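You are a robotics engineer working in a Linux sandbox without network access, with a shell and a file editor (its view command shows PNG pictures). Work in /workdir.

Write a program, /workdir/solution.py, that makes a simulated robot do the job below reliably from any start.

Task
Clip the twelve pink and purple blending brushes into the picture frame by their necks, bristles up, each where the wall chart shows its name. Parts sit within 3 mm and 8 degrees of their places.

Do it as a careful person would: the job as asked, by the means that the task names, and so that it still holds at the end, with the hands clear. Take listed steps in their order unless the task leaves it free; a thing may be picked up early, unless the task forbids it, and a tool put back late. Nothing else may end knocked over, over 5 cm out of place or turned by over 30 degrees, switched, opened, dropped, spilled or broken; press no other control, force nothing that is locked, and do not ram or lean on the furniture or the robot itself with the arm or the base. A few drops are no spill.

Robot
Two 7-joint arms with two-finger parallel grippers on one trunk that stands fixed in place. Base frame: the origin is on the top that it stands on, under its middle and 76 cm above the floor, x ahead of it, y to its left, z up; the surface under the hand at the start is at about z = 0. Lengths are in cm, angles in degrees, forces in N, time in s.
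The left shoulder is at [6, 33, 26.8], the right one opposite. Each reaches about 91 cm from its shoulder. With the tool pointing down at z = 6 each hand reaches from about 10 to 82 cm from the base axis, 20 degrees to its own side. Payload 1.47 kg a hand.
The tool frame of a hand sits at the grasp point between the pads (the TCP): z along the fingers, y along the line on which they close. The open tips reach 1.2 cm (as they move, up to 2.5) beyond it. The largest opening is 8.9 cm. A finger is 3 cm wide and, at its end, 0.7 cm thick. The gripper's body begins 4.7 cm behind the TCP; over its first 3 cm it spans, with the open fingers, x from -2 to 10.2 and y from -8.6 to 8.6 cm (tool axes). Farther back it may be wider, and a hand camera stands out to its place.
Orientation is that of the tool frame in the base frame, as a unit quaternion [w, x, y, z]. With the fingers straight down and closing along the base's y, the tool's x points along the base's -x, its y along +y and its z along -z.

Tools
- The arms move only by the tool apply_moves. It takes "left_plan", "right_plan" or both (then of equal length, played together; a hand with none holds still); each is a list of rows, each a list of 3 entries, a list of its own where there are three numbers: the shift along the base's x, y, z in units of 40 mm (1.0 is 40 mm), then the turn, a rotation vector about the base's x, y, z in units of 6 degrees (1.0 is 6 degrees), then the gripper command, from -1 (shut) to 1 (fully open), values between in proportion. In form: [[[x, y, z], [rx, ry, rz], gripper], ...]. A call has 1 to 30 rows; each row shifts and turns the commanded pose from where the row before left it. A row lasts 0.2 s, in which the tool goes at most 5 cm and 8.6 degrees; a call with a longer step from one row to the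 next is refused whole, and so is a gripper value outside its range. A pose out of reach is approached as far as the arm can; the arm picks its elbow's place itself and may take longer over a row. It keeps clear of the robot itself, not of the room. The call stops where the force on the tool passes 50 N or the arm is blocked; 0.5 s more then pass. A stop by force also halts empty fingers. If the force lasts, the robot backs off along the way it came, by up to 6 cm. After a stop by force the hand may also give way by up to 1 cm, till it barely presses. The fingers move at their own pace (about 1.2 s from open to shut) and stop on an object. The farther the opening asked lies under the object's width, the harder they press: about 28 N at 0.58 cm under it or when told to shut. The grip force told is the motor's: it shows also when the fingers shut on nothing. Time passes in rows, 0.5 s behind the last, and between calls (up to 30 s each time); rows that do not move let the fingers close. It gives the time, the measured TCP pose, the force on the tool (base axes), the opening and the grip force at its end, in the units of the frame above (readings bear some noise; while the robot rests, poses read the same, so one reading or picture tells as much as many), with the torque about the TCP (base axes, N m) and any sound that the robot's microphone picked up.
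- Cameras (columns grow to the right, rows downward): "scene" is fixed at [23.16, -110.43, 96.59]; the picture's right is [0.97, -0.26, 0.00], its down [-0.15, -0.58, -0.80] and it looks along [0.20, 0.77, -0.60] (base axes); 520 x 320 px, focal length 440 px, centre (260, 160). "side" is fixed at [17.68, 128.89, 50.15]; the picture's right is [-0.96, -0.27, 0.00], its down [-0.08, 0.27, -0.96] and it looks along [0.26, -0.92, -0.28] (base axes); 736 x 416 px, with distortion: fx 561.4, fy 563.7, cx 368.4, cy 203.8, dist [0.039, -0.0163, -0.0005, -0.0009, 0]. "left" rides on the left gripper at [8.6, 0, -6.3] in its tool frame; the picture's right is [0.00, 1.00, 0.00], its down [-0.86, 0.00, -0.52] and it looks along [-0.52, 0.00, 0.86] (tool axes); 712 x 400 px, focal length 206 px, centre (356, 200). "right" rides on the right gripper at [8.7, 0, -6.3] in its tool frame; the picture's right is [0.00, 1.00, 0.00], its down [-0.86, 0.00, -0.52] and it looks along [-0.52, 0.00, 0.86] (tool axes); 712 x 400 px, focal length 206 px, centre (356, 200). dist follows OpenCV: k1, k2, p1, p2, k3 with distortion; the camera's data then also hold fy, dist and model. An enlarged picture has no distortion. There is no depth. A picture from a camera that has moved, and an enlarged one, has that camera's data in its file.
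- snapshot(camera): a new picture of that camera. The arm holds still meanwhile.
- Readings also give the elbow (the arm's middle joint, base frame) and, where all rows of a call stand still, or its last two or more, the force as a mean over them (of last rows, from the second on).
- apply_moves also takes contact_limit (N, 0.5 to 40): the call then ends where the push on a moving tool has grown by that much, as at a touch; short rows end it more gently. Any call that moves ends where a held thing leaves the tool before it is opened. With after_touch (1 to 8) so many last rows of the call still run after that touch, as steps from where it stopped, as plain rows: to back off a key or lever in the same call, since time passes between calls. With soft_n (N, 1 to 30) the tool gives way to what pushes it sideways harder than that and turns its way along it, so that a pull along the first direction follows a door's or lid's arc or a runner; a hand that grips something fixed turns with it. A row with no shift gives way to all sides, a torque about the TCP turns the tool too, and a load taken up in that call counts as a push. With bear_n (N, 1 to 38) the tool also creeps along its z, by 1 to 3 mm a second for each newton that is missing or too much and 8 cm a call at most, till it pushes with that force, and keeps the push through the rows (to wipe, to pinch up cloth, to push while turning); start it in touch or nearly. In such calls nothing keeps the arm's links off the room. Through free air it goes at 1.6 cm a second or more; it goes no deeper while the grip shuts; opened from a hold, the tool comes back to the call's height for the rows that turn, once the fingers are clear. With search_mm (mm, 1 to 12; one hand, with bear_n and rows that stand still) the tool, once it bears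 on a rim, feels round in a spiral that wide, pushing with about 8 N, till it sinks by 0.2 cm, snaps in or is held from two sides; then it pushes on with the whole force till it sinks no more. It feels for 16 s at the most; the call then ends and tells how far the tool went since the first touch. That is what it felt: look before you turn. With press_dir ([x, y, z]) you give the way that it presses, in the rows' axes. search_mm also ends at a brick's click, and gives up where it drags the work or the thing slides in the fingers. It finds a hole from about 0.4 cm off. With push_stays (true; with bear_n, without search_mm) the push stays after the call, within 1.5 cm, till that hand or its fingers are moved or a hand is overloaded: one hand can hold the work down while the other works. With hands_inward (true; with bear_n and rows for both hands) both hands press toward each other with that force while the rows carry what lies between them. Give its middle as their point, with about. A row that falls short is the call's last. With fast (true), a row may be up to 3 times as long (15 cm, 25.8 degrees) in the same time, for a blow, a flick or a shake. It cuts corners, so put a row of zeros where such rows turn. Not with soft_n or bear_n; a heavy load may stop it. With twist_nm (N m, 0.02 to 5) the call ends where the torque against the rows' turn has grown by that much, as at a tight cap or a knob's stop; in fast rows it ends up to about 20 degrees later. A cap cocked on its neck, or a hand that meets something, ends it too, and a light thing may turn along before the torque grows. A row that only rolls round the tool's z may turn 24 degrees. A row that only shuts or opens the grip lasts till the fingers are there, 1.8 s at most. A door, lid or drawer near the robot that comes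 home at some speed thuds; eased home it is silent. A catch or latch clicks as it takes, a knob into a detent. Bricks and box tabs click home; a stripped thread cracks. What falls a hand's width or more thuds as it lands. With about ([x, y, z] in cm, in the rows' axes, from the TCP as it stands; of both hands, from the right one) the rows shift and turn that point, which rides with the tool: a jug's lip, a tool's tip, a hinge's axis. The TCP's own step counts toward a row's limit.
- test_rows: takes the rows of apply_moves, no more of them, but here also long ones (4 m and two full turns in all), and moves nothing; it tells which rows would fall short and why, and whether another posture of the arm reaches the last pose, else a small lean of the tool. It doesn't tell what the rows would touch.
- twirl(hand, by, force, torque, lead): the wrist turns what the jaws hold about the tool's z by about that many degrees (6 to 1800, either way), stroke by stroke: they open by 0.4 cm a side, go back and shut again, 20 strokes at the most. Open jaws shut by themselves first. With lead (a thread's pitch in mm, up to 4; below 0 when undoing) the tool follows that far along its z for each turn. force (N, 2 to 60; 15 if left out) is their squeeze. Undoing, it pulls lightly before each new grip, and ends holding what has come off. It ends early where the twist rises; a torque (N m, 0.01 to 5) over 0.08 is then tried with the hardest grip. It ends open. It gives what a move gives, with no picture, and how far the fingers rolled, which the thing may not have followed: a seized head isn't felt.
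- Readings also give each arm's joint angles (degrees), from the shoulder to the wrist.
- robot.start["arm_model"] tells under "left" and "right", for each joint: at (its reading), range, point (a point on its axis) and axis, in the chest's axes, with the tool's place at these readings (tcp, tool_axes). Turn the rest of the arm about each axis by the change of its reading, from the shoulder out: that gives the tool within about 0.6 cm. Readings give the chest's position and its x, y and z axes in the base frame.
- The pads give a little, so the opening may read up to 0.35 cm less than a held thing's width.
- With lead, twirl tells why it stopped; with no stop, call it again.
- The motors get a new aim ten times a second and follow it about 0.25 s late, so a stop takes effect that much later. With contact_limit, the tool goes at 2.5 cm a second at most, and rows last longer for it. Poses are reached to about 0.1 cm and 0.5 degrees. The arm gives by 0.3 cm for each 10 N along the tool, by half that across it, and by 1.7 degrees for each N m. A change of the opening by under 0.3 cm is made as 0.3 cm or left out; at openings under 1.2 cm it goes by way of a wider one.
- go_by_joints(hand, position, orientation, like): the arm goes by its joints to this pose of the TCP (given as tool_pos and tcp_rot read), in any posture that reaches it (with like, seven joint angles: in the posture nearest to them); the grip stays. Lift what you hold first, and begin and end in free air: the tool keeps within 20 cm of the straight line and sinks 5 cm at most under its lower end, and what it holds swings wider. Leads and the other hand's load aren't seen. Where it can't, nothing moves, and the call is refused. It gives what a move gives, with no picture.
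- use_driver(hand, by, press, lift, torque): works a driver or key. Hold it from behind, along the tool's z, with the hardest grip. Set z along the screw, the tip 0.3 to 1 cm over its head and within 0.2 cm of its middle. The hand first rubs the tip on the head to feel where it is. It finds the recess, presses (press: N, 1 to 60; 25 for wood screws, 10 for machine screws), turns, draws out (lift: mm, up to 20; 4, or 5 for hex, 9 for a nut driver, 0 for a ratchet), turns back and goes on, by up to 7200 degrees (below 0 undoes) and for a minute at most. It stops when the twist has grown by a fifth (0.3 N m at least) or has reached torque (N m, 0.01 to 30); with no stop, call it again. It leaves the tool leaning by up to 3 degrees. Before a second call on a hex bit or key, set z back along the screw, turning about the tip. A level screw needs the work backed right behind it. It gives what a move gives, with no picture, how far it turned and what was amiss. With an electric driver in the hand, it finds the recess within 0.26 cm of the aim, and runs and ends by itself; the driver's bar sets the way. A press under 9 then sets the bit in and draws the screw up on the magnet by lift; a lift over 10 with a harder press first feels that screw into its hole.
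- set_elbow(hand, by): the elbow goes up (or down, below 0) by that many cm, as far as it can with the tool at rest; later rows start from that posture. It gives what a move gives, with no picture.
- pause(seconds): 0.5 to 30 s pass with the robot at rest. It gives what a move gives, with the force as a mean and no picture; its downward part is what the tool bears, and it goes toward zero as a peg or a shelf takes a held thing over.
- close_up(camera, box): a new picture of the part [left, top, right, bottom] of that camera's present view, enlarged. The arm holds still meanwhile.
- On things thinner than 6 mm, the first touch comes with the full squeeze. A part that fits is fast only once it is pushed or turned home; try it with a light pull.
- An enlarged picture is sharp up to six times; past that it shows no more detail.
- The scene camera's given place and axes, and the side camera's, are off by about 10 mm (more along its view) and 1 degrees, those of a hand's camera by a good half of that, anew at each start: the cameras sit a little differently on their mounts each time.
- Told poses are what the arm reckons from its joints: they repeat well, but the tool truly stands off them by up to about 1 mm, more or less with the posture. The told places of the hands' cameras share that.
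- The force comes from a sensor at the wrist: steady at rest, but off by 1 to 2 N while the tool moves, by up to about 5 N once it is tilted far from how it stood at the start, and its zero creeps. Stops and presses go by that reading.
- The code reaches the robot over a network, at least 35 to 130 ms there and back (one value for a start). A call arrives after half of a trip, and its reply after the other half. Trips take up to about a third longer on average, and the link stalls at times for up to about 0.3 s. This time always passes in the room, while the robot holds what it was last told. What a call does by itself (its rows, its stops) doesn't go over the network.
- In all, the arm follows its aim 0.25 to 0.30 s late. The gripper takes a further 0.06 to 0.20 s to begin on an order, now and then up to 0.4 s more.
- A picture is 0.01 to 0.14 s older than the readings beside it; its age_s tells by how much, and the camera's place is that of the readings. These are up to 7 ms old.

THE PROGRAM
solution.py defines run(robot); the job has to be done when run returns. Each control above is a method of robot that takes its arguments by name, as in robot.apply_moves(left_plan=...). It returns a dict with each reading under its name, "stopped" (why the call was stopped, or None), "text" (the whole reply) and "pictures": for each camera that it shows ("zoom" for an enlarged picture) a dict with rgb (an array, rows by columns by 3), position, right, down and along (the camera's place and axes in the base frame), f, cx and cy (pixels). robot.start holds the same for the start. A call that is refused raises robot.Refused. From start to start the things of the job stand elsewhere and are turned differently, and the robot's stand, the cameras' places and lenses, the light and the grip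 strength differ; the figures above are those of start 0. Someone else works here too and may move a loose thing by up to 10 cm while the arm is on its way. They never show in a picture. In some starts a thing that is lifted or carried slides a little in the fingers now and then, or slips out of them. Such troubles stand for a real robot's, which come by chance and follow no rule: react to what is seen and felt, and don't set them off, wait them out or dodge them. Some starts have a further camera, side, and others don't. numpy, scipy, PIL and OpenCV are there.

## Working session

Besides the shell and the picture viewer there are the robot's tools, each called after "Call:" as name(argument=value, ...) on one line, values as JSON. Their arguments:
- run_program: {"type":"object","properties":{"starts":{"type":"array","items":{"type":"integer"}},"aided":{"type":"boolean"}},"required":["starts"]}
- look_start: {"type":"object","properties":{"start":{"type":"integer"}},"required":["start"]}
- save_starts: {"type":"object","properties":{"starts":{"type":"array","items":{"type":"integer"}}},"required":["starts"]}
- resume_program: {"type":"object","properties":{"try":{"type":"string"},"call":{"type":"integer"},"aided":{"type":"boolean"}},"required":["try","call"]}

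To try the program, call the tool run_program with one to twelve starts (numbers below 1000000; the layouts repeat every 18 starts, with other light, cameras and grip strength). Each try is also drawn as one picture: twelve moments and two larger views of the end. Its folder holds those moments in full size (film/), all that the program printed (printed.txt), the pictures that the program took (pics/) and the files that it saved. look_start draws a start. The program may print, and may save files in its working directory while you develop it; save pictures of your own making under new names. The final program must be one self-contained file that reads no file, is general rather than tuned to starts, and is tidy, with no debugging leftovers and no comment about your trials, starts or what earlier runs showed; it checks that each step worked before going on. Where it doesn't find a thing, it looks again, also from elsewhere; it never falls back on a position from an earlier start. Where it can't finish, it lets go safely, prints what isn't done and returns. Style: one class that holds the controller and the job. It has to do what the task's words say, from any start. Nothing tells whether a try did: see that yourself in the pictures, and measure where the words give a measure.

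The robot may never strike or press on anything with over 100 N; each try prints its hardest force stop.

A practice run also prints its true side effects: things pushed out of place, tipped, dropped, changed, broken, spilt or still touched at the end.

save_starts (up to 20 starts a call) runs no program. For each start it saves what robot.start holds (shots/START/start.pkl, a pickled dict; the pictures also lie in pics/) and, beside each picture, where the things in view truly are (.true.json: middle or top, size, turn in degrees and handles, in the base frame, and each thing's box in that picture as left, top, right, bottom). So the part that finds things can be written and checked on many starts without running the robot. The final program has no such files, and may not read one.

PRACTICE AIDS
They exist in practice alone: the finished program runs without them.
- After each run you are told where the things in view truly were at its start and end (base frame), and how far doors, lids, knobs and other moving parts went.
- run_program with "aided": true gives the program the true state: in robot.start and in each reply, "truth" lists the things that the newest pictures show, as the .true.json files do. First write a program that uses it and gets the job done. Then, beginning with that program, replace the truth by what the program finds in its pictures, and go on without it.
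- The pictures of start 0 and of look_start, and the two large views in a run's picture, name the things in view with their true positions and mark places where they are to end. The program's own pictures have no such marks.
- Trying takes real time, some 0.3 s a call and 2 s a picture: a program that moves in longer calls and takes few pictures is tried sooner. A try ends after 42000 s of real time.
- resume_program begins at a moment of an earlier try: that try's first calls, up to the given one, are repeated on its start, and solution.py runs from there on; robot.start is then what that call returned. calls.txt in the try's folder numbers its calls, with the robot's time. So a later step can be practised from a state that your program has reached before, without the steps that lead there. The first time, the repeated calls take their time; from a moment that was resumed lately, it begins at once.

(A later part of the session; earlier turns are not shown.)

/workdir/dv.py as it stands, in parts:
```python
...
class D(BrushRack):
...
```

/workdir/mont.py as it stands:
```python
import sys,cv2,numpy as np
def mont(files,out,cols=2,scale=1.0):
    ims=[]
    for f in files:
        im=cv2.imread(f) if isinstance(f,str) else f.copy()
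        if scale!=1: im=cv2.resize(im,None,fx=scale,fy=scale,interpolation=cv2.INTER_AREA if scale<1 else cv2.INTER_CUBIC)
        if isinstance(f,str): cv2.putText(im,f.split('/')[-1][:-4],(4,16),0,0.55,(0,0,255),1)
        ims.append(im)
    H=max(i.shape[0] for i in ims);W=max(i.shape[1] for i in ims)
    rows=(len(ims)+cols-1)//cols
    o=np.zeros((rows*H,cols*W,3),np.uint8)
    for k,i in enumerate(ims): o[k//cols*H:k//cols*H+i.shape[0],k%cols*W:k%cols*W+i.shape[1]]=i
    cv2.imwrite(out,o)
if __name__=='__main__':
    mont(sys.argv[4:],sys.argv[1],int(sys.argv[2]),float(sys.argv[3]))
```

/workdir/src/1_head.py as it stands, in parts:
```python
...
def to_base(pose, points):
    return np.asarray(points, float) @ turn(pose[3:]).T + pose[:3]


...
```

```bash
cd /workdir && wc runs/016_start20/log.txt && cut -c1-230 runs/016_start20/log.txt | sed -n 1,120p; head -5 runs/016_start20/calls.txt; ls -la --time-style=full-iso runs/016_start20 runs/016_start20/pics | head -20
```

```text
  589 10407 59615 runs/016_start20/log.txt
9s v1 read_chart() -> None
34s v7 solve_mount([v2,v3,v4,v5,v6,v7]) -> [ 0.09 -0.33  0.56  0.11  0.31  0.25]
54s v13 solve_mount([v8,v9,v10,v11,v12,v13]) -> [ 0.01  0.11 -0.36  0.23  0.05 -0.09]
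62s v14 frame_in(A) -> [45.1  4.   0.9  0.   0.   0. ]
76s v22 look_around([36. 30.], 28) -> v18
80s v24 look_around([20. 30.], 28) -> v23
83s v32 look_around([ 36. -30.], 28) -> v25
88s v34 look_around([ 20. -30.], 28) -> v33
 92s v35 look_around([37.58 35.46], 22) -> v35
 92s v35 choose_grasp(left, B[37.62 35.44  0.   -0.9  -0.    0.  ]) -> [-3.50,180,0]
      true take [37.4 35.4  1.2  0.   0. ] seen-true [ 0.19  0.    0.   -0.68]
101s v36 take left True [37.59 35.4   0.   -0.68  0.   -0.  ] (-3.5, 180, 0) op 1.88
   STOP 110.0 apply_moves stopped in row 10 (right hand): the force on the tool changed by as much as was asked; the commanded pose now lies on the row's line, as far along as the tool got
 111s v36 hold_frame(right, -4.00) -> True
      held [  -3.33    0.01   -2.56 -179.63   -0.68   -0.06] op 1.88 F [0.4, 0.1, 0.1] tool [  49.28   12.43    6.54 -180.      0.23    0.23] note None q [ 136.  -51. -103.  122.  -60.   61.   66.]
      true  [52.6 12.5  5.   1.   0. ] seen-true [ 0.   -0.09  0.19 -0.63]
   STOP 119.1 apply_moves stopped in row 17 (left hand): the force on the tool changed by as much as was asked; the commanded pose now lies on the row's line, as far along as the tool got
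      held [  -3.33    0.05   -2.55 -179.78   -1.14   -0.08] op 1.88 F [0.2, -0.2, 0.9] tool [ 49.46  12.53   3.58 179.43  -0.46   0.12] note 0.06777805437441975 q [ 139.  -54. -108.  121.  -63.   59.   66.]
      true  [52.8 12.5  2.1  0.   0. ] seen-true [-0.04 -0.06  0.1  -0.35]
      held [ -3.32   0.11  -2.53 179.92  -1.56   0.06] op 1.88 F [-0.4, -1.9, 0.4] tool [  49.54   14.37    3.61 -180.     -1.15   -0.23] note None q [ 136.  -53. -107.  122.  -62.   60.   64.]
      true  [52.8 14.4  2.1  0.   0. ] seen-true [ 0.   -0.14  0.11 -0.09]
126s v41 clip_in left 0 True
      true CLIPPED q 0.40 [52.8 14.4  2.1  0.   0. ] seen-true [ 0.11 -0.12  0.   -0.89]
126s v41 fill(0) -> True
 128s v42 look_around([37.98 31.76], 22) -> v42
 128s v42 choose_grasp(left, B[37.94 31.84 -0.    8.83 -0.   -0.  ]) -> [-3.00,180,0]
      true take [37.8 31.8  1.2  8.   0. ] seen-true [-0.03 -0.13 -0.   -1.51]
137s v43 take left True [37.77 31.67 -0.    6.49 -0.   -0.  ] (-3.0, 180, 0) op 1.93
 138s v43 hold_frame(right, -4.00) -> True
      held [  -3.1    -0.03   -2.14 -178.66   -3.02   -0.41] op 1.93 F [0.4, -0.4, -0.2] tool [  49.74    8.22    6.52 -179.77    0.34   -0.11] note None q [ 145.  -52. -106.  116.  -59.   62.   68.]
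      true  [52.7  8.4  5.   2.   0. ] seen-true [ 0.08 -0.12  0.6  -0.44]
141s v44 clip_in left 1 False
      held [  -3.09   -0.02   -2.15 -178.66   -3.16   -0.37] op 1.93 F [0.1, -0.2, 0.0] tool [ 51.04  26.     6.29 178.74  -3.21  -0.19] note None q [ 117.  -53. -101.  123.  -59.   65.   48.]
      true  [53.8 26.1  4.6  0.   4. ] seen-true [ 0.2  -0.14  0.57  0.07]
   STOP 148.8 apply_moves stopped in row 14 (left hand): the force on the tool changed by as much as was asked; the commanded pose now lies on the row's line, as far along as the tool got
 151s v45 lay_down(left) -> True
 153s v46 look_around([53.95 25.95], 22) -> v46
 153s v46 choose_grasp(left, B[54.06 25.95  0.    0.89 -0.   -0.  ]) -> [-3.50,180,0]
      true take [53.8 26.   1.2 -1.   0. ] seen-true [-0.14 -0.07 -0.    1.19]
162s v47 take left True [53.66 25.93 -0.    0.19 -0.   -0.  ] (-3.5, 180, 0) op 1.88
 163s v47 hold_frame(right, -4.00) -> True
      held [ -3.49   0.11  -2.65 179.04  -0.52  -0.49] op 1.88 F [0.3, 0.0, 0.0] tool [  49.33    8.23    6.54 -179.77   -0.34   -0.23] note None q [ 145.  -51. -107.  117.  -58.   61.   68.]
      true  [52.9  8.2  5.  -1.   0. ] seen-true [-0.1  -0.05  0.07  0.27]
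   STOP 170.5 apply_moves stopped in row 17 (left hand): the force on the tool changed by as much as was asked; the commanded pose now lies on the row's line, as far along as the tool got
      held [ -3.79   0.14  -2.05 178.95  -4.29  -0.87] op 1.85 F [0.0, 0.2, 0.9] tool [  49.26    8.39    3.62 -178.74   -0.45   -0.58] note 0.031086854629156502 q [ 148.  -52. -111.  117.  -61.   59.   70.]
      true  [52.9  8.5  2.1  0.   1. ] seen-true [ 0.06 -0.14  0.64  0.17]
      held [ -3.4    0.18  -2.53 178.55  -4.54  -2.15] op 1.85 F [-0.9, -5.5, 0.8] tool [  48.92    9.82    3.78 -179.86   -7.11   -0.47] note None q [ 146.  -55. -110.  114.  -55.   65.   63.]
      true  [52.3  9.7  2.3 -1.   3. ] seen-true [-0.27  0.01 -0.26 -0.34]
178s v52 clip_in left 1 True
      true CLIPPED q 0.35 [52.3  9.6  2.1 -2.   0. ] seen-true [ 0.18 -0.07  0.    1.07]
178s v52 fill(1) -> True
 180s v53 look_around([37.06 27.29], 22) -> v53
 180s v53 choose_grasp(left, B[36.97 27.33 -0.   -9.23 -0.    0.  ]) -> [-3.50,180,0]
      true take [37.7 32.7  1.2 -9.   1. ] seen-true [-0.73 -5.37 -0.   -0.23]
184s v54 take left False [36.97 27.33 -0.   -9.23 -0.    0.  ] None op 2.8
 186s v56 look_around([36.97 27.33], 22) -> v55
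 188s v57 look_around([38.25 33.75], 22) -> v57
 188s v57 choose_grasp(left, B[38.18 33.71 -0.   -9.13 -0.    0.  ]) -> [-3.50,180,0]
      true take [37.9 33.7  1.2 -8.   0. ] seen-true [ 0.11 -0.03 -0.   -1.02]
197s v58 take left True [38.01 33.67 -0.   -9.02 -0.   -0.  ] (-3.5, 180, 0) op 1.88
 198s v58 hold_frame(right, -4.00) -> True
      held [  -3.47    0.05   -2.37 -179.76   -1.22   -0.02] op 1.88 F [0.4, -0.2, -0.4] tool [ 49.38   3.81   6.66 180.     0.    -0.11] note None q [ 152.  -56. -106.  111.  -61.   66.   72.]
      true  [52.8  3.9  5.2  1.   0. ] seen-true [ 0.02 -0.13  0.29 -0.76]
   STOP 205.6 apply_moves stopped in row 12 (left hand): the force on the tool changed by as much as was asked; the commanded pose now lies on the row's line, as far along as the tool got
      held [  -3.51    0.05   -2.37 -179.87   -1.73   -0.06] op 1.88 F [0.0, 0.4, 0.6] tool [ 49.49   3.86   3.97 179.77  -2.18   0.  ] note 0.46345429752457035 q [ 154.  -59. -109.  109.  -62.   65.   71.]
      true  [52.8  3.9  2.4  0.   2. ] seen-true [ 0.12 -0.1   0.27 -0.1 ]
206s v61 clip_in left 2 False
      held [  -3.49    0.06   -2.38 -179.83   -1.78   -0.03] op 1.88 F [0.2, -0.2, -0.2] tool [ 50.57  26.09   6.46 179.89  -1.6   -0.11] note None q [115. -54. -99. 126. -62.  65.  51.]
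      true  [53.9 26.1  4.9  0.   2. ] seen-true [ 0.09 -0.07  0.28  0.05]
   STOP 213.6 apply_moves stopped in row 15 (left hand): the force on the tool changed by as much as was asked; the commanded pose now lies on the row's line, as far along as the tool got
 216s v62 lay_down(left) -> True
 218s v63 look_around([54.03 25.97], 22) -> v63
 218s v63 choose_grasp(left, B[54.1  25.99 -0.   -0.09 -0.    0.  ]) -> [-3.50,180,0]
      true take [53.9 26.1  1.2 -1.   0. ] seen-true [ 0.03 -0.17 -0.    1.23]
226s v64 take left True [53.93 25.93 -0.    0.23 -0.    0.  ] (-3.5, 180, 0) op 1.93
 228s v64 hold_frame(right, -4.00) -> True
      held [ -3.45   0.14  -2.71 179.16   0.41  -0.05] op 1.93 F [0.0, -0.7, -0.2] tool [ 49.34   3.82   6.52 179.77  -0.11   0.  ] note None q [ 153.  -54. -108.  111.  -59.   64.   71.]
      true  [52.8  3.8  5.  -1.   0. ] seen-true [-0.01 -0.13  0.01 -0.07]
   STOP 234.9 apply_moves stopped in row 16 (left hand): the force on the tool changed by as much as was asked; the commanded pose now lies on the row's line, as far along as the tool got
      held [ -3.72   0.18  -2.18 178.95  -3.44   0.24] op 1.93 F [0.3, -0.4, 0.6] tool [  49.39    3.96    3.65 -179.08    0.34   -0.11] note 0.05936874179705365 q [ 154.  -56. -110.  112.  -63.   62.   74.]
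      true  [52.9  4.   2.1  0.   0. ] seen-true [ 0.15 -0.16  0.59 -0.15]
      held [ -3.67   0.13  -2.   178.9   -6.86   0.93] op 1.88 F [-0.6, -5.0, -0.7] tool [  49.14    5.45    3.65 -179.45   -5.27    0.43] note None q [ 152.  -59. -109.  110.  -58.   65.   69.]
      true  [52.4  5.4  2.2  0.   3. ] seen-true [ 0.18 -0.07  0.32 -0.48]
242s v69 clip_in left 2 True
      true CLIPPED q 0.49 [52.4  5.4  2.1  0.   0. ] seen-true [ 0.17 -0.13  0.    0.2 ]
242s v69 fill(2) -> True
 245s v70 look_around([21.21 36.31], 22) -> v70
 245s v70 choose_grasp(left, B[ 21.2   36.34   0.   -42.36   0.    -0.  ]) -> [5.62,180,0]
      true take [ 21.1  36.4   1.2 -42.    0. ] seen-true [ 0.01 -0.06  0.   -0.1 ]
256s v71 take left True [ 21.11  36.34   0.   -42.1    0.    -0.  ] (5.62, 180, 0) op 2.27
      held [  5.63   0.02  -2.65 179.85   0.74   0.07] op 2.27 F [-0.1, 0.0, -0.4] tool [ 18.78  45.17   6.58 120.16  -0.41  -0.03] note None q [  4. -97. -73. 179. -74.  97. -56.]
      true  [ 15.9  50.1   5.1 -60.    0. ] seen-true [ 0.03 -0.08  0.07  0.01]
   STOP 263.5 apply_moves stopped in row 15 (left hand): the force on the tool changed by as much as was asked; the commanded pose now lies on the row's line, as far along as the tool got
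 266s v72 lay_down(left) -> True
 271s v73 look_around([16.03 50.02], 22) -> v73
 271s v73 choose_grasp(left, B[ 16.13  49.91  -0.   -60.14  -0.     0.  ]) -> [-3.50,180,0]
      true take [ 16.   50.1   1.2 -60.    0. ] seen-true [-0.01 -0.12  0.   -0.19]
282s v74 take left True [ 15.99  49.98   0.   -60.19   0.    -0.  ] (-3.5, 180, 0) op 1.88
   STOP 289.3 apply_moves stopped in row 10 (right hand): the force on the tool changed by as much as was asked; the commanded pose now lies on the row's line, as far along as the tool got
 291s v74 hold_frame(right, 4.00) -> True
      held [  -3.38    0.02   -2.68 -179.41    1.88    1.29] op 1.88 F [0.0, 0.1, 0.1] tool [  33.83   11.47    6.58 -180.     -0.34   -0.23] note None q [122. -50. -86. 147. -62.  59.  82.]
      true  [37.2 11.5  5.1  1.   0. ] seen-true [ 0.04 -0.07 -0.02 -0.4 ]
   STOP 299.0 apply_moves stopped in row 15 (left hand): the force on the tool changed by as much as was asked; the commanded pose now lies on the row's line, as far along as the tool got
      held [  -3.38    0.04   -2.7  -179.62    1.33    1.29] op 1.88 F [0.0, -0.1, 0.2] tool [ 34.03  11.58   3.67 179.55   0.92   1.49] note 0.04575988624155114 q [124. -49. -94. 148. -69.  53.  85.]
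      true  [37.4 11.6  2.2  0.   2. ] seen-true [ 0.06 -0.15  0.02 -0.1 ]
      held [ -3.42   0.07  -2.68 179.73   1.82   1.3 ] op 1.88 F [0.7, -5.5, 1.5] tool [ 33.97  13.16   3.64 178.86   0.81   1.25] note None q [120. -49. -92. 150. -69.  53.  82.]
      true  [37.4 13.1  2.2 -1.   1. ] seen-true [ 0.05 -0.14  0.01 -0.45]
306s v79 clip_in left 6 True
      true CLIPPED q 0.56 [37.4 13.   2.1 -1.   0. ] seen-true [ 0.02 -0.07  0.   -0.66]
306s v79 fill(6) -> True
 312s v80 look_around([ 32.56 -17.86], 22) -> v80
 312s v80 choose_grasp(right, B[ 32.6  -17.82   0.     8.85  -0.    -0.  ]) -> [1.00,180,0]
      true take [ 32.5 -18.1   1.2  10.    0. ] seen-true [ 0.21  0.2   0.   -1.42]
322s v81 take right True [ 32.71 -17.9    0.     8.58   0.    -0.  ] (1.0, 180, 0) op 1.0
      held [   1.11    0.05   -2.64 -179.22    0.09   -0.18] op 1.0 F [0.2, -0.3, -0.2] tool [ 50.89 -22.49   6.67 150.09   0.3   -0.67] note None q [ 47.  16. -34. 130.  15.  37.  32.]
      true  [ 49.8 -21.9   5.2 -29.    0. ] seen-true [ 0.12 -0.07  0.03 -0.13]
   STOP 329.9 apply_moves stopped in row 15 (right hand): the force on the tool changed by as much as was asked; the commanded pose now lies on the row's line, as far along as the tool got
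 332s v82 lay_down(right) -> True
 335s v83 look_around([ 49.96 -21.98], 22) -> v83
 335s v83 choose_grasp(right, B[ 50.09 -21.9    0.   -29.71  -0.     0.  ]) -> [-3.50,180,0]
1 0.1 s test_rows
2 6.3 s apply_moves
3 6.3 s test_rows
4 9.3 s apply_moves
5 9.6 s snapshot
runs/016_start20:
total 120344
drwxr-xr-x  4 agent agent      4096 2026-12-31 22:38:18.159835657 +0000 .
drwxr-xr-x 24 agent agent      4096 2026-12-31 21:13:38.391649995 +0000 ..
-rw-r--r--  1 agent agent     28295 1970-01-01 00:00:00.000000000 +0000 calls.txt
-rw-r--r--  1 agent agent 121403811 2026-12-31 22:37:26.895833783 +0000 dev.pkl
drwxr-xr-x  2 agent agent      4096 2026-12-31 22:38:17.571835635 +0000 film
-rw-r--r--  1 agent agent   1624624 1970-01-01 00:00:00.000000000 +0000 film.png
-rw-r--r--  1 agent agent     59615 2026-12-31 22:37:22.703833630 +0000 log.txt
drwxr-xr-x  2 agent agent     20480 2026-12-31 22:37:11.716162217 +0000 pics
-rw-r--r--  1 agent agent        76 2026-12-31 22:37:22.703833630 +0000 printed.txt
-rw-r--r--  1 agent agent     67561 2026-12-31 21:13:38.399538384 +0000 solution.py

runs/016_start20/pics:
total 109368
drwxr-xr-x 2 agent agent  20480 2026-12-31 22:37:11.716162217 +0000 .
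drwxr-xr-x 4 agent agent   4096 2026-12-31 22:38:18.159835657 +0000 ..
-rw-r--r-- 1 agent agent    191 1970-01-01 00:00:00.000000000 +0000 000_left.json
-rw-r--r-- 1 agent agent 362988 1970-01-01 00:00:00.000000000 +0000 000_left.png
-rw-r--r-- 1 agent agent    190 1970-01-01 00:00:00.000000000 +0000 000_right.json
```

View /workdir/runs/016_start20/film.png

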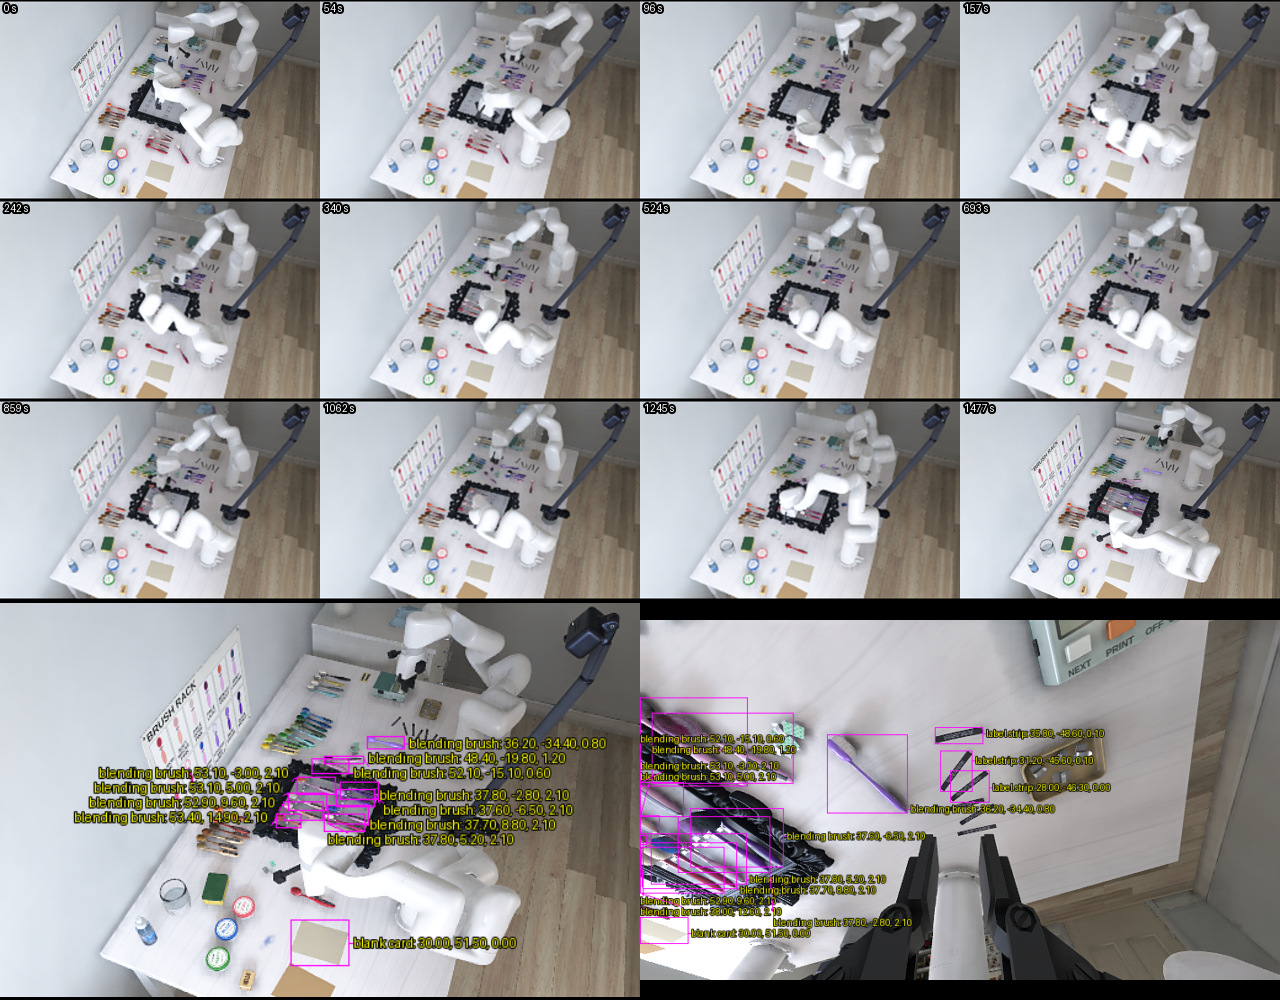

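```bash
cd /workdir && grep -v "changed by as much" runs/016_start20/log.txt | sed -n '108,215p' | cut -c1-200
```

```text
 335s v83 look_around([ 49.96 -21.98], 22) -> v83
 335s v83 choose_grasp(right, B[ 50.09 -21.9    0.   -29.71  -0.     0.  ]) -> [-3.50,180,0]
      true take [ 49.9 -22.    1.2 -29.    0. ] seen-true [ 0.11 -0.08 -0.   -2.39]
344s v84 take right True [ 50.01 -22.08  -0.   -31.39  -0.     0.  ] (-3.5, 180, 0) op 1.95
 354s v84 hold_frame(left, -4.00) -> True
      held [  -3.54   -0.02   -2.67 -179.27    0.33   -0.01] op 1.88 F [0.4, -0.6, -0.3] tool [ 49.27  -1.04   6.58 180.     0.    -0.23] note None q [ 51.  26. -16. 112.  10.  43.  29.]
      true  [52.6 -1.   5.1  1.   4. ] seen-true [ 0.22 -0.02  0.01 -0.27]
      held [  -3.63    0.02   -2.18 -179.7    -3.08   -0.84] op 1.88 F [0.4, -0.4, -0.1] tool [ 49.26  -1.08   4.18 179.43   0.92   0.22] note 0.6247346984627549 q [ 51.  28. -16. 113.  10.  39.  30.]
      true  [52.7 -1.1  2.8  0.   4. ] seen-true [ 0.14 -0.02  0.45 -0.26]
360s v87 clip_in right 3 False
      held [  -3.58    0.01   -2.18 -179.58   -2.56   -1.08] op 1.88 F [0.2, -0.6, -0.6] tool [ 46.97 -20.3    6.37 149.4   -3.14  -1.04] note None q [ 42.  10. -25. 136.  12.  37.  38.]
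      true  [ 49.8 -21.9   4.7 -30.    5. ] seen-true [ 0.17 -0.13  0.5  -0.23]
      held [  -3.57    0.02   -2.24 -179.48   -3.34   -1.28] op 1.88 F [0.2, -0.1, -0.3] tool [ 52.13 -29.52   6.34 -90.22  -2.92  -0.97] note None q [ 20.  15. -15. 128.   2.  38. -86.]
      true  [ 52.  -26.2   4.7  90.    5. ] seen-true [0.12 0.12 0.42 0.24]
      held [  -3.52    0.08   -2.26 -179.44   -3.71   -1.28] op 1.88 F [0.3, -0.6, -0.6] tool [ 51.94 -33.38   6.49 -90.28  -3.81  -1.37] note None q [ 20.  15. -19. 129.   2.  39. -90.]
      true  [ 51.8 -30.1   5.   90.    4. ] seen-true [0.18 0.09 0.2  0.19]
 385s v90 lay_down(right) -> True
 389s v91 look_around([ 52.06 -29.97], 22) -> v91
 389s v91 choose_grasp(right, B[ 52.06 -30.13   0.    89.43  -0.    -0.  ]) -> [-3.50,180,0]
      true take [ 52.  -30.1   1.2  90.    0. ] seen-true [ 0.06  0.08  0.   -0.75]
400s v92 take right True [ 52.06 -30.02   0.    89.25   0.     0.  ] (-3.5, 180, 0) op 1.85
 401s v92 hold_frame(left, -4.00) -> True
      held [  -3.64    0.03   -2.38 -179.74   -3.62   -0.35] op 1.85 F [0.0, -0.9, -0.3] tool [  49.25   -1.01    6.61 -179.77   -0.      0.11] note None q [ 54.  26. -19. 112.  12.  44.  28.]
      true  [52.7 -1.   5.1  1.   0. ] seen-true [ 0.12 -0.02  0.33 -0.51]
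      held [  -3.64    0.     -2.36 -179.65   -3.69   -0.31] op 1.85 F [0.4, -0.6, 0.2] tool [ 49.37  -1.04   4.65 179.78  -3.67  -0.34] note 1.1001492995631823 q [ 51.  30. -17. 109.  15.  46.  25.]
      true  [52.7 -1.1  2.9  0.   3. ] seen-true [0.15 0.06 0.36 0.11]
408s v95 clip_in right 3 False
      held [  -3.59   -0.03   -2.36 -179.88   -3.8    -0.35] op 1.85 F [0.4, -0.4, -0.2] tool [ 46.97 -20.33   6.6  149.63  -3.4   -0.27] note None q [ 45.  11. -28. 135.  12.  39.  37.]
      true  [ 49.8 -22.    4.9 -30.    3. ] seen-true [ 0.15 -0.03  0.33 -0.27]
      held [  -3.55    0.05   -2.38 -179.85   -4.32   -0.34] op 1.85 F [0.2, -0.7, -0.3] tool [ 52.   -29.45   6.6  -89.9   -4.21  -0.49] note None q [ 23.  14. -17. 129.   0.  38. -84.]
      true  [ 51.9 -26.1   5.   90.    3. ] seen-true [0.12 0.01 0.17 0.21]
 426s v97 lay_down(right) -> True
 430s v98 look_around([ 52.02 -25.89], 22) -> v98
 430s v98 choose_grasp(right, B[ 52.03 -25.99   0.    89.62   0.     0.  ]) -> [-3.50,180,0]
      true take [ 52.  -26.    1.2  90.    0. ] seen-true [ 0.03  0.07  0.   -0.69]
441s v99 take right True [ 52.03 -25.93   0.    89.31   0.     0.  ] (-3.5, 180, 0) op 1.88
 442s v99 hold_frame(left, -4.00) -> True
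      held [  -3.46    0.03   -2.49 -179.5    -3.03    0.27] op 1.88 F [0.0, -0.9, 0.1] tool [ 49.37  -1.12   6.65 179.77  -0.12  -0.34] note None q [ 57.  27. -23. 112.  15.  44.  26.]
      true  [52.7 -1.1  5.   0.   0. ] seen-true [ 0.07 -0.06  0.35  0.26]
      held [  -3.54    0.03   -2.46 -179.71   -3.44    0.17] op 1.88 F [0.2, -0.4, -0.1] tool [ 49.45  -1.05   4.52 179.42  -2.52   0.24] note 0.9371052994235822 q [ 55.  31. -21. 109.  17.  45.  25.]
      true  [52.7 -1.1  2.9  0.   1. ] seen-true [ 0.16 -0.02  0.21 -0.27]
449s v102 clip_in right 3 False
      held [  -3.45    0.     -2.45 -179.77   -4.07    0.11] op 1.88 F [0.3, -0.8, 0.2] tool [ 47.12 -20.27   6.66 149.61  -3.36   0.32] note None q [ 49.  12. -32. 134.  14.  40.  37.]
      true  [ 49.8 -21.9   5.  -30.    2. ] seen-true [ 0.15 -0.04  0.21 -0.14]
 459s v103 lay_down(right) -> True
 462s v104 look_around([ 50.05 -21.95], 22) -> v104
 462s v104 choose_grasp(right, B[ 50.11 -21.88   0.   -30.03  -0.    -0.  ]) -> [-3.50,180,0]
      true take [ 49.9 -21.9   1.2 -30.    0. ] seen-true [ 0.14 -0.12 -0.   -1.32]
471s v105 take right True [ 50.04 -22.02  -0.   -31.32  -0.    -0.  ] (-3.5, 180, 0) op 1.88
 473s v105 hold_frame(left, -4.00) -> True
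      held [  -3.08   -0.02   -3.29 -179.36    2.53    1.94] op 1.88 F [0.2, -0.8, 0.0] tool [  49.32   -1.01    6.48 -179.89   -0.      0.34] note None q [ 55.  27. -19. 111.  12.  44.  28.]
      true  [52.6 -1.   5.   1.   0. ] seen-true [-0.15 -0.03 -0.61 -0.26]
475s v106 clip_in right 3 False
      held [  -3.11   -0.08   -3.27 -179.63    3.07    3.06] op 1.88 F [0.5, -0.7, -0.2] tool [ 47.22 -20.29   7.22 149.18   2.49   1.69] note None q [ 51.   9. -32. 137.   3.  35.  47.]
      true  [ 50.1 -22.    5.9 -30.    3. ] seen-true [-0.1  -0.   -0.61 -0.53]
 485s v107 lay_down(right) -> True
 488s v108 look_around([ 49.99 -21.96], 22) -> v108
 488s v108 choose_grasp(right, B[ 50.29 -22.01   0.   -29.27   0.    -0.  ]) -> [-3.50,180,0]
      true take [ 50.1 -22.1   1.2 -29.    0. ] seen-true [ 0.08 -0.08 -0.   -1.81]
498s v109 take right True [ 50.18 -22.18  -0.   -30.81  -0.    -0.  ] (-3.5, 180, 0) op 1.95
 499s v109 hold_frame(left, -4.00) -> True
      held [  -3.57    0.01   -2.43 -179.44   -2.43   -0.75] op 1.88 F [-0.1, -1.0, -0.3] tool [ 49.3   -1.     6.58 179.89  -0.11   0.23] note None q [ 60.  28. -25. 111.  16.  45.  26.]
      true  [52.7 -1.   5.1  0.   2. ] seen-true [ 0.11 -0.01  0.24  0.46]
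      held [  -3.61    0.05   -2.41 -179.47   -2.82   -0.71] op 1.85 F [0.0, -0.8, 0.1] tool [ 49.35  -1.09   4.45 179.44  -2.07  -0.56] note 0.9167641624438674 q [ 57.  31. -23. 110.  19.  44.  23.]
      true  [52.7 -1.1  2.9  0.   3. ] seen-true [ 0.15 -0.05  0.21 -0.06]
505s v112 clip_in right 3 False
      held [  -3.59   -0.02   -2.39 -179.74   -2.93   -0.79] op 1.85 F [0.2, -0.8, -0.4] tool [ 47.   -20.26   6.64 149.75  -3.04  -0.72] note None q [ 52.  11. -35. 135.  15.  38.  35.]
      true  [ 49.9 -21.9   5.  -30.    4. ] seen-true [ 0.12 -0.06  0.26 -0.03]
      held [  -3.49    0.05   -2.38 -179.61   -2.88   -0.76] op 1.85 F [0.0, -0.8, -0.3] tool [ 52.04 -29.42   6.54 -90.14  -2.76  -0.81] note None q [ 32.  16. -27. 129.   7.  38. -89.]
      true  [ 51.9 -26.1   5.   90.    3. ] seen-true [0.17 0.05 0.2  0.21]
      held [  -3.5     0.02   -2.37 -179.61   -3.33   -0.85] op 1.85 F [-0.3, -0.7, -0.6] tool [ 51.96 -33.37   6.6  -90.47  -2.92  -0.8 ] note None q [ 27.  15. -27. 130.   6.  38. -93.]
      true  [ 51.8 -30.    5.   90.    3. ] seen-true [ 0.17  0.    0.26 -0.12]
      held [  -3.52    0.05   -2.35 -179.54   -3.61   -0.95] op 1.85 F [0.0, -0.6, -0.8] tool [  54.3   -26.89    6.57 -119.91   -2.81   -1.1 ] note None q [ 32.  20. -25. 121.  10.  43. -60.]
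      true  [ 55.9 -24.    5.   60.    2. ] seen-true [0.09 0.04 0.25 0.48]
      held [  -3.48    0.06   -2.34 -179.59   -3.54   -1.01] op 1.85 F [0.0, -0.5, -0.4] tool [ 51.94 -37.49   6.57 -90.62  -3.65  -1.03] note None q [ 20.  15. -25. 129.   4.  38. -96.]
      true  [ 51.9 -34.2   5.   90.    3. ] seen-true [ 0.1   0.04  0.22 -0.27]
      held [  -3.55    0.02   -2.33 -179.25   -3.85   -1.  ] op 1.85 F [0.2, -0.7, -0.2] tool [ 52.34 -35.07   6.56 119.88  -3.72  -1.16] note None q [ 36.  19. -40. 127.  24.  42.  39.]
      true  [ 54. -38.   5. -60.   3.] seen-true [ 0.05 -0.    0.2   0.55]
 552s v118 lay_down(right) -> True
 555s v119 look_around([ 54.08 -38.04], 22) -> v119
 555s v119 choose_grasp(right, B[ 54.14 -37.98   0.   -60.37  -0.     0.  ]) -> [-3.50,180,0]
      true take [ 54.  -37.9   1.2 -61.    0. ] seen-true [ 0.12 -0.22 -0.    0.27]
565s v120 take right True [ 54.12 -38.12  -0.   -60.73  -0.     0.  ] (-3.5, 180, 0) op 1.88
 566s v120 hold_frame(left, -4.00) -> True
      held [  -3.35    0.04   -2.47 -180.     -3.4     0.23] op 1.88 F [0.1, -0.4, -0.2] tool [ 49.38  -0.95   6.66 179.89   0.11  -0.  ] note None q [ 55.  27. -20. 111.  12.  44.  28.]
      true  [52.5 -1.   5.1  0.   0. ] seen-true [ 0.16 -0.01  0.29 -0.11]
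      held [ -3.4    0.05  -2.43 179.88  -3.23   0.18] op 1.88 F [-0.2, -0.8, 0.2] tool [ 49.62  -1.1    4.59 179.88  -3.21   0.23] note 1.0115379072820367 q [ 52.  31. -18. 108.  15.  46.  26.]
      true  [52.8 -1.2  2.9  0.   3. ] seen-true [ 0.08  0.03  0.27 -0.23]
573s v123 clip_in right 3 False
      held [ -3.4    0.03  -2.42 179.75  -3.52   0.11] op 1.88 F [0.9, -1.1, -0.3] tool [ 47.27 -20.34   6.69 149.97  -3.11   0.36] note None q [ 45.  11. -29. 134.  12.  39.  37.]
      true  [ 49.9 -22.    5.  -30.    3. ] seen-true [ 0.16 -0.01  0.29 -0.26]
 583s v124 lay_down(right) -> True
 586s v125 look_around([ 49.96 -22.08], 22) -> v125
 586s v125 choose_grasp(right, B[ 50.   -21.99   0.   -29.77   0.    -0.  ]) -> [-3.50,180,0]
      true take [ 49.8 -22.    1.2 -30.    0. ] seen-true [ 0.15 -0.11 -0.   -0.58]
596s v126 take right True [ 49.95 -22.11  -0.   -30.58  -0.     0.  ] (-3.5, 180, 0) op 1.88
 597s v126 hold_frame(left, -4.00) -> True
      held [  -3.73   -0.04   -2.54 -179.11   -0.52    0.62] op 1.88 F [0.1, -0.9, -0.4] tool [ 49.26  -1.05   6.54 179.77   0.23   0.23] note None q [ 51.  26. -16. 112.  10.  43.  30.]
      true  [52.7 -1.   5.1  1.   0. ] seen-true [ 0.28 -0.04  0.11 -0.33]
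      held [  -3.72   -0.03   -2.54 -179.09   -0.73    0.6 ] op 1.88 F [0.2, -0.7, 0.1] tool [ 49.16  -0.98   4.2  179.19  -0.68   0.58] note 0.7126365508304979 q [ 50.  29. -15. 111.  10.  42.  30.]
      true  [52.5 -1.   2.8  0.   1. ] seen-true [ 0.35 -0.03  0.02  0.11]
603s v129 clip_in right 3 False
      held [  -3.56   -0.06   -2.31 -179.47   -3.62   -0.02] op 1.88 F [-0.2, -1.1, -0.8] tool [ 46.8  -20.14   6.6  148.89  -0.78   1.05] note None q [ 44.  10. -26. 136.   7.  37.  44.]
      true  [ 49.7 -21.9   5.1 -30.    1. ] seen-true [ 0.08  0.    0.34 -0.52]
 613s v130 lay_down(right) -> True
613s v130 fill(3) -> False
 617s v131 look_around([ 33.95 -20.97], 22) -> v131
 617s v131 choose_grasp(right, B[ 34.   -21.03  -0.    -4.09  -0.     0.  ]) -> [-3.50,180,0]
```

```bash
cd /workdir && grep -v "changed by as much" runs/016_start20/log.txt | sed -n '216,600p' | grep -E "fill|STOP|SOUND|JOINTS|CLIPPED|clip_in|take (l|r)|lay_down|hold_frame.*False" | cut -c1-170 | awk '{printf "%s\n",$0}' | sed 's/  */ /g' | head -120
```

```text
626s v132 take right True [ 33.95 -21.08 -0. -4.19 -0. 0. ] (-3.5, 180, 0) op 1.88
634s v135 clip_in right 4 False
 645s v136 lay_down(right) -> True
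660s v138 take right True [ 51.98 -36.02 0. -90.07 0. -0. ] (-3.5, 180, 0) op 1.88
669s v141 clip_in right 4 False
 683s v142 lay_down(right) -> True
698s v144 take right True [ 52.07 -36.15 -0. -89.95 -0. -0. ] (-3.5, 180, 0) op 1.88
706s v147 clip_in right 4 False
 718s v148 lay_down(right) -> True
733s v150 take right True [ 52.05 -36.01 0. -89.37 0. 0. ] (-3.5, 180, 0) op 1.88
742s v153 clip_in right 4 False
 754s v154 lay_down(right) -> True
768s v156 take right True [ 52.03 -35.96 0. -89.47 0. 0. ] (-3.5, 180, 0) op 1.88
777s v159 clip_in right 4 False
 789s v160 lay_down(right) -> True
804s v162 take right True [ 52.01 -35.92 -0. 90.14 -0. 0. ] (-3.5, 180, 0) op 1.88
809s v163 clip_in right 4 False
 820s v164 lay_down(right) -> True
834s v166 take right True [ 52.08 -36.13 -0. -90.34 -0. -0. ] (-3.5, 180, 0) op 1.88
 STOP 837.4 apply_moves stopped in row 6 (right hand): the held thing left the tool; the commanded pose is now the measured one
837s v166 clip_in right 4 False
855s v170 take right True [ 51.59 -28.03 0. -62.26 0. 0. ] (-3.0, 180, 0) op 1.93
870s v175 clip_in right 4 True
 true CLIPPED q 0.61 [52.7 -2.9 2.1 -3. 0. ] seen-true [ 0.19 -0.06 0. 0.15]
870s v175 fill(4) -> True
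882s v177 take right True [ 32.95 -24.4 0. -1.24 0. 0. ] (-3.5, 180, 0) op 1.88
890s v180 clip_in right 5 False
 903s v181 lay_down(right) -> True
917s v183 take right True [ 52.07 -35.92 -0. 89.87 -0. 0. ] (-3.5, 180, 0) op 1.88
926s v186 clip_in right 5 False
 939s v187 lay_down(right) -> True
954s v189 take right True [ 52.09 -35.95 0. 90.37 -0. 0. ] (-3.5, 180, 0) op 1.88
963s v192 clip_in right 5 False
 975s v193 lay_down(right) -> True
990s v195 take right True [ 52.09 -35.98 -0. 89.83 -0. -0. ] (-3.5, 180, 0) op 1.88
999s v198 clip_in right 5 False
 1011s v199 lay_down(right) -> True
1025s v201 take right True [ 52.02 -35.95 0. 89.92 0. 0. ] (-3.5, 180, 0) op 1.88
1035s v204 clip_in right 5 False
 1047s v205 lay_down(right) -> True
1062s v207 take right True [ 52.03 -35.88 -0. 90.26 -0. 0. ] (-3.5, 180, 0) op 1.88
 STOP 1067.1 apply_moves stopped in row 16 (right hand): the held thing left the tool; the commanded pose is now the measured one
1067s v207 clip_in right 5 False
1147s v225 fill(5) -> False
1166s v227 take right True [ 18.58 -24.81 -0. -81.85 -0. -0. ] (0.0, 180, 20) op 0.93
 1179s v228 lay_down(right) -> True
1191s v230 take right True [13.97 -7.88 -0. 30.13 -0. 0. ] (-3.5, 180, 0) op 1.88
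1215s v235 clip_in right 7 True
 true CLIPPED q 0.76 [37.5 9. 2.1 -1. 1. ] seen-true [ 0.08 -0.01 0. -0.08]
1215s v235 fill(7) -> True
1227s v237 take right True [ 32.82 -27.41 -0. 1.04 -0. -0. ] (-3.5, 180, 0) op 1.88
1231s v238 clip_in right 8 False
 1242s v239 lay_down(right) -> True
1254s v241 take right True [14.34 -7.7 0. 30.27 0. -0. ] (-3.5, 180, 0) op 1.88
1269s v246 clip_in right 8 True
 true CLIPPED q 0.56 [37.6 5.3 2.1 -2. 0. ] seen-true [ 0.04 -0.04 0. 0.41]
1269s v246 fill(8) -> True
1281s v248 take right True [ 33.11 -30.45 -0. 4.63 -0. 0. ] (1.0, 180, 0) op 1.0
 STOP 1283.7 apply_moves stopped in row 6 (right hand): the held thing left the tool; the commanded pose is now the measured one
 1284s v248 lay_down(right) -> False
1346s v265 fill(9) -> False
1358s v268 take right True [ 39.93 -37.98 -0. 7.37 -0. 0. ] (-3.5, 180, 0) op 1.88
1382s v273 clip_in right 10 True
 true CLIPPED q 0.76 [37.8 -2.7 2.1 -3. 2. ] seen-true [ 0.06 -0.02 0. 0.33]
1382s v273 fill(10) -> True
1393s v275 take right True [ 32.37 -32.87 -0. 5.71 -0. 0. ] (-6.0, 180, 0) op 1.93
 1404s v276 lay_down(right) -> True
1417s v278 take right True [ 46.26 -43.85 -0. 31.19 -0. -0. ] (-3.5, 180, 0) op 1.93
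1428s v281 clip_in right 11 False
 1439s v282 lay_down(right) -> True
1453s v284 take right True [ 53.95 -26.08 -0. 60.1 -0. -0. ] (-3.5, 180, 0) op 1.88
1469s v289 clip_in right 11 True
 true CLIPPED q 0.59 [37.6 -6.5 2.1 -3. 0. ] seen-true [ 0.01 0.04 -0. 0.1 ]
1469s v289 fill(11) -> True
```

```bash
cd /workdir && python - <<'E'
from dv import *
s=D('016_start20'); last={}
for v in s.V:
    out=[]
    for t in v['truth'] or []:
        if 'clip tongue' in t['name'] and 'loose' not in t['name']:
            c=tuple(t['centre'][:2])
            if t['name'] in last and np.abs(np.subtract(last[t['name']],c)).max()>0.15 or t['name'] not in last: out.append((t['name'][:12],c)); last[t['name']]=c
    if out: print(v['k'],v['clock'],v['tag'],out)
print(to_base(s.frame,np.c_[s.clips,np.zeros(12)])[:,:2].ravel())
E
python dv.py 016_start20 3 0.85 36-41 85-87 49-51
```

```text
0 9.3 read_chart<g [('fourth lower', (40.6, 1.6))]
14 61.8 look_at<find_frame [('fifth lower ', (40.7, -2.1))]
15 70.0 find_clips<prepare [('third upper ', (55.8, 5.5)), ('fourth upper', (55.8, 0.9)), ('second upper', (55.7, 10.0)), ('fifth upper ', (55.9, -2.6))]
17 73.7 find_clips<prepare [('third lower ', (40.5, 5.5)), ('second lower', (40.5, 9.5))]
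35 92.1 look_at<look_around [('first lower ', (40.4, 13.4))]
37 114.2 check_hold<check_hold [('sixth lower ', (40.5, -5.7)), ('first upper ', (55.8, 14.5))]
40 123.2 check_hold<check_hold [('first upper ', (55.7, 14.7)), ('second upper', (55.7, 10.2)), ('fifth lower ', (40.8, -1.9))]
41 125.7 clip_in<clip_in [('first lower ', (40.4, 13.6))]
42 128.5 look_at<look_around [('fourth lower', (40.7, 1.8))]
44 141.0 check_hold<check_hold [('third upper ', (55.9, 5.8))]
51 174.4 check_hold<check_hold [('sixth lower ', (40.5, -5.4)), ('second upper', (55.5, 10.7)), ('third upper ', (55.7, 6.2))]
52 177.6 clip_in<clip_in [('fifth lower ', (40.7, -1.7))]
53 180.5 look_at<look_around [('third lower ', (40.4, 5.9))]
59 201.6 check_hold<check_hold [('fourth upper', (55.8, 1.5))]
68 238.9 check_hold<check_hold [('third upper ', (55.6, 6.4))]
70 245.2 look_at<look_around [('sixth upper ', (55.8, -5.5)), ('fifth upper ', (55.9, -1.8))]
75 294.3 check_hold<check_hold [('first lower ', (40.1, 13.9)), ('second lower', (40.3, 9.9))]
78 302.9 check_hold<check_hold [('sixth upper ', (56.0, -5.3)), ('third lower ', (40.5, 6.1))]
79 305.6 clip_in<clip_in [('fifth upper ', (56.0, -1.6))]
80 312.2 look_at<look_around [('fourth lower', (40.7, 2.1))]
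85 356.0 check_hold<check_hold [('fourth upper', (55.9, 1.8))]
131 616.7 look_at<look_around [('first upper ', (55.5, 15.3))]
135 633.9 check_hold<check_hold [('sixth lower ', (40.7, -5.3))]
155 758.1 look_at<look_around [('second lower', (40.5, 9.9))]
211 1082.2 look_at<look_around [('third upper ', (55.9, 6.4))]
228 1171.7 check_hold<check_hold [('fifth lower ', (40.9, -1.6))]
231 1202.7 check_hold<check_hold [('third lower ', (40.9, 6.0)), ('second lower', (40.8, 9.9)), ('fourth lower', (41.1, 2.0)), ('first lower ', (40.6, 13.8))]
238 1231.0 check_hold<check_hold [('fifth lower ', (41.2, -1.6))]
252 1292.4 look_at<look_around [('third upper ', (56.2, 6.3))]
255 1304.1 look_at<look_around [('first upper ', (55.9, 15.2)), ('second upper', (56.0, 10.7))]
258 1321.2 look_at<look_around [('fourth upper', (56.3, 1.6))]
269 1370.0 check_hold<check_hold [('sixth lower ', (41.1, -5.4))]
274 1385.0 look_at<look_around [('second lower', (41.0, 9.9))]
[55.78 14.13 55.7   9.98 55.8   5.45 55.8   0.58 55.85 -2.9  55.7  -6.55 40.43 13.1  40.53  9.15 40.5   5.25 40.6   1.3  40.65 -2.37 40.4  -6.02]
```

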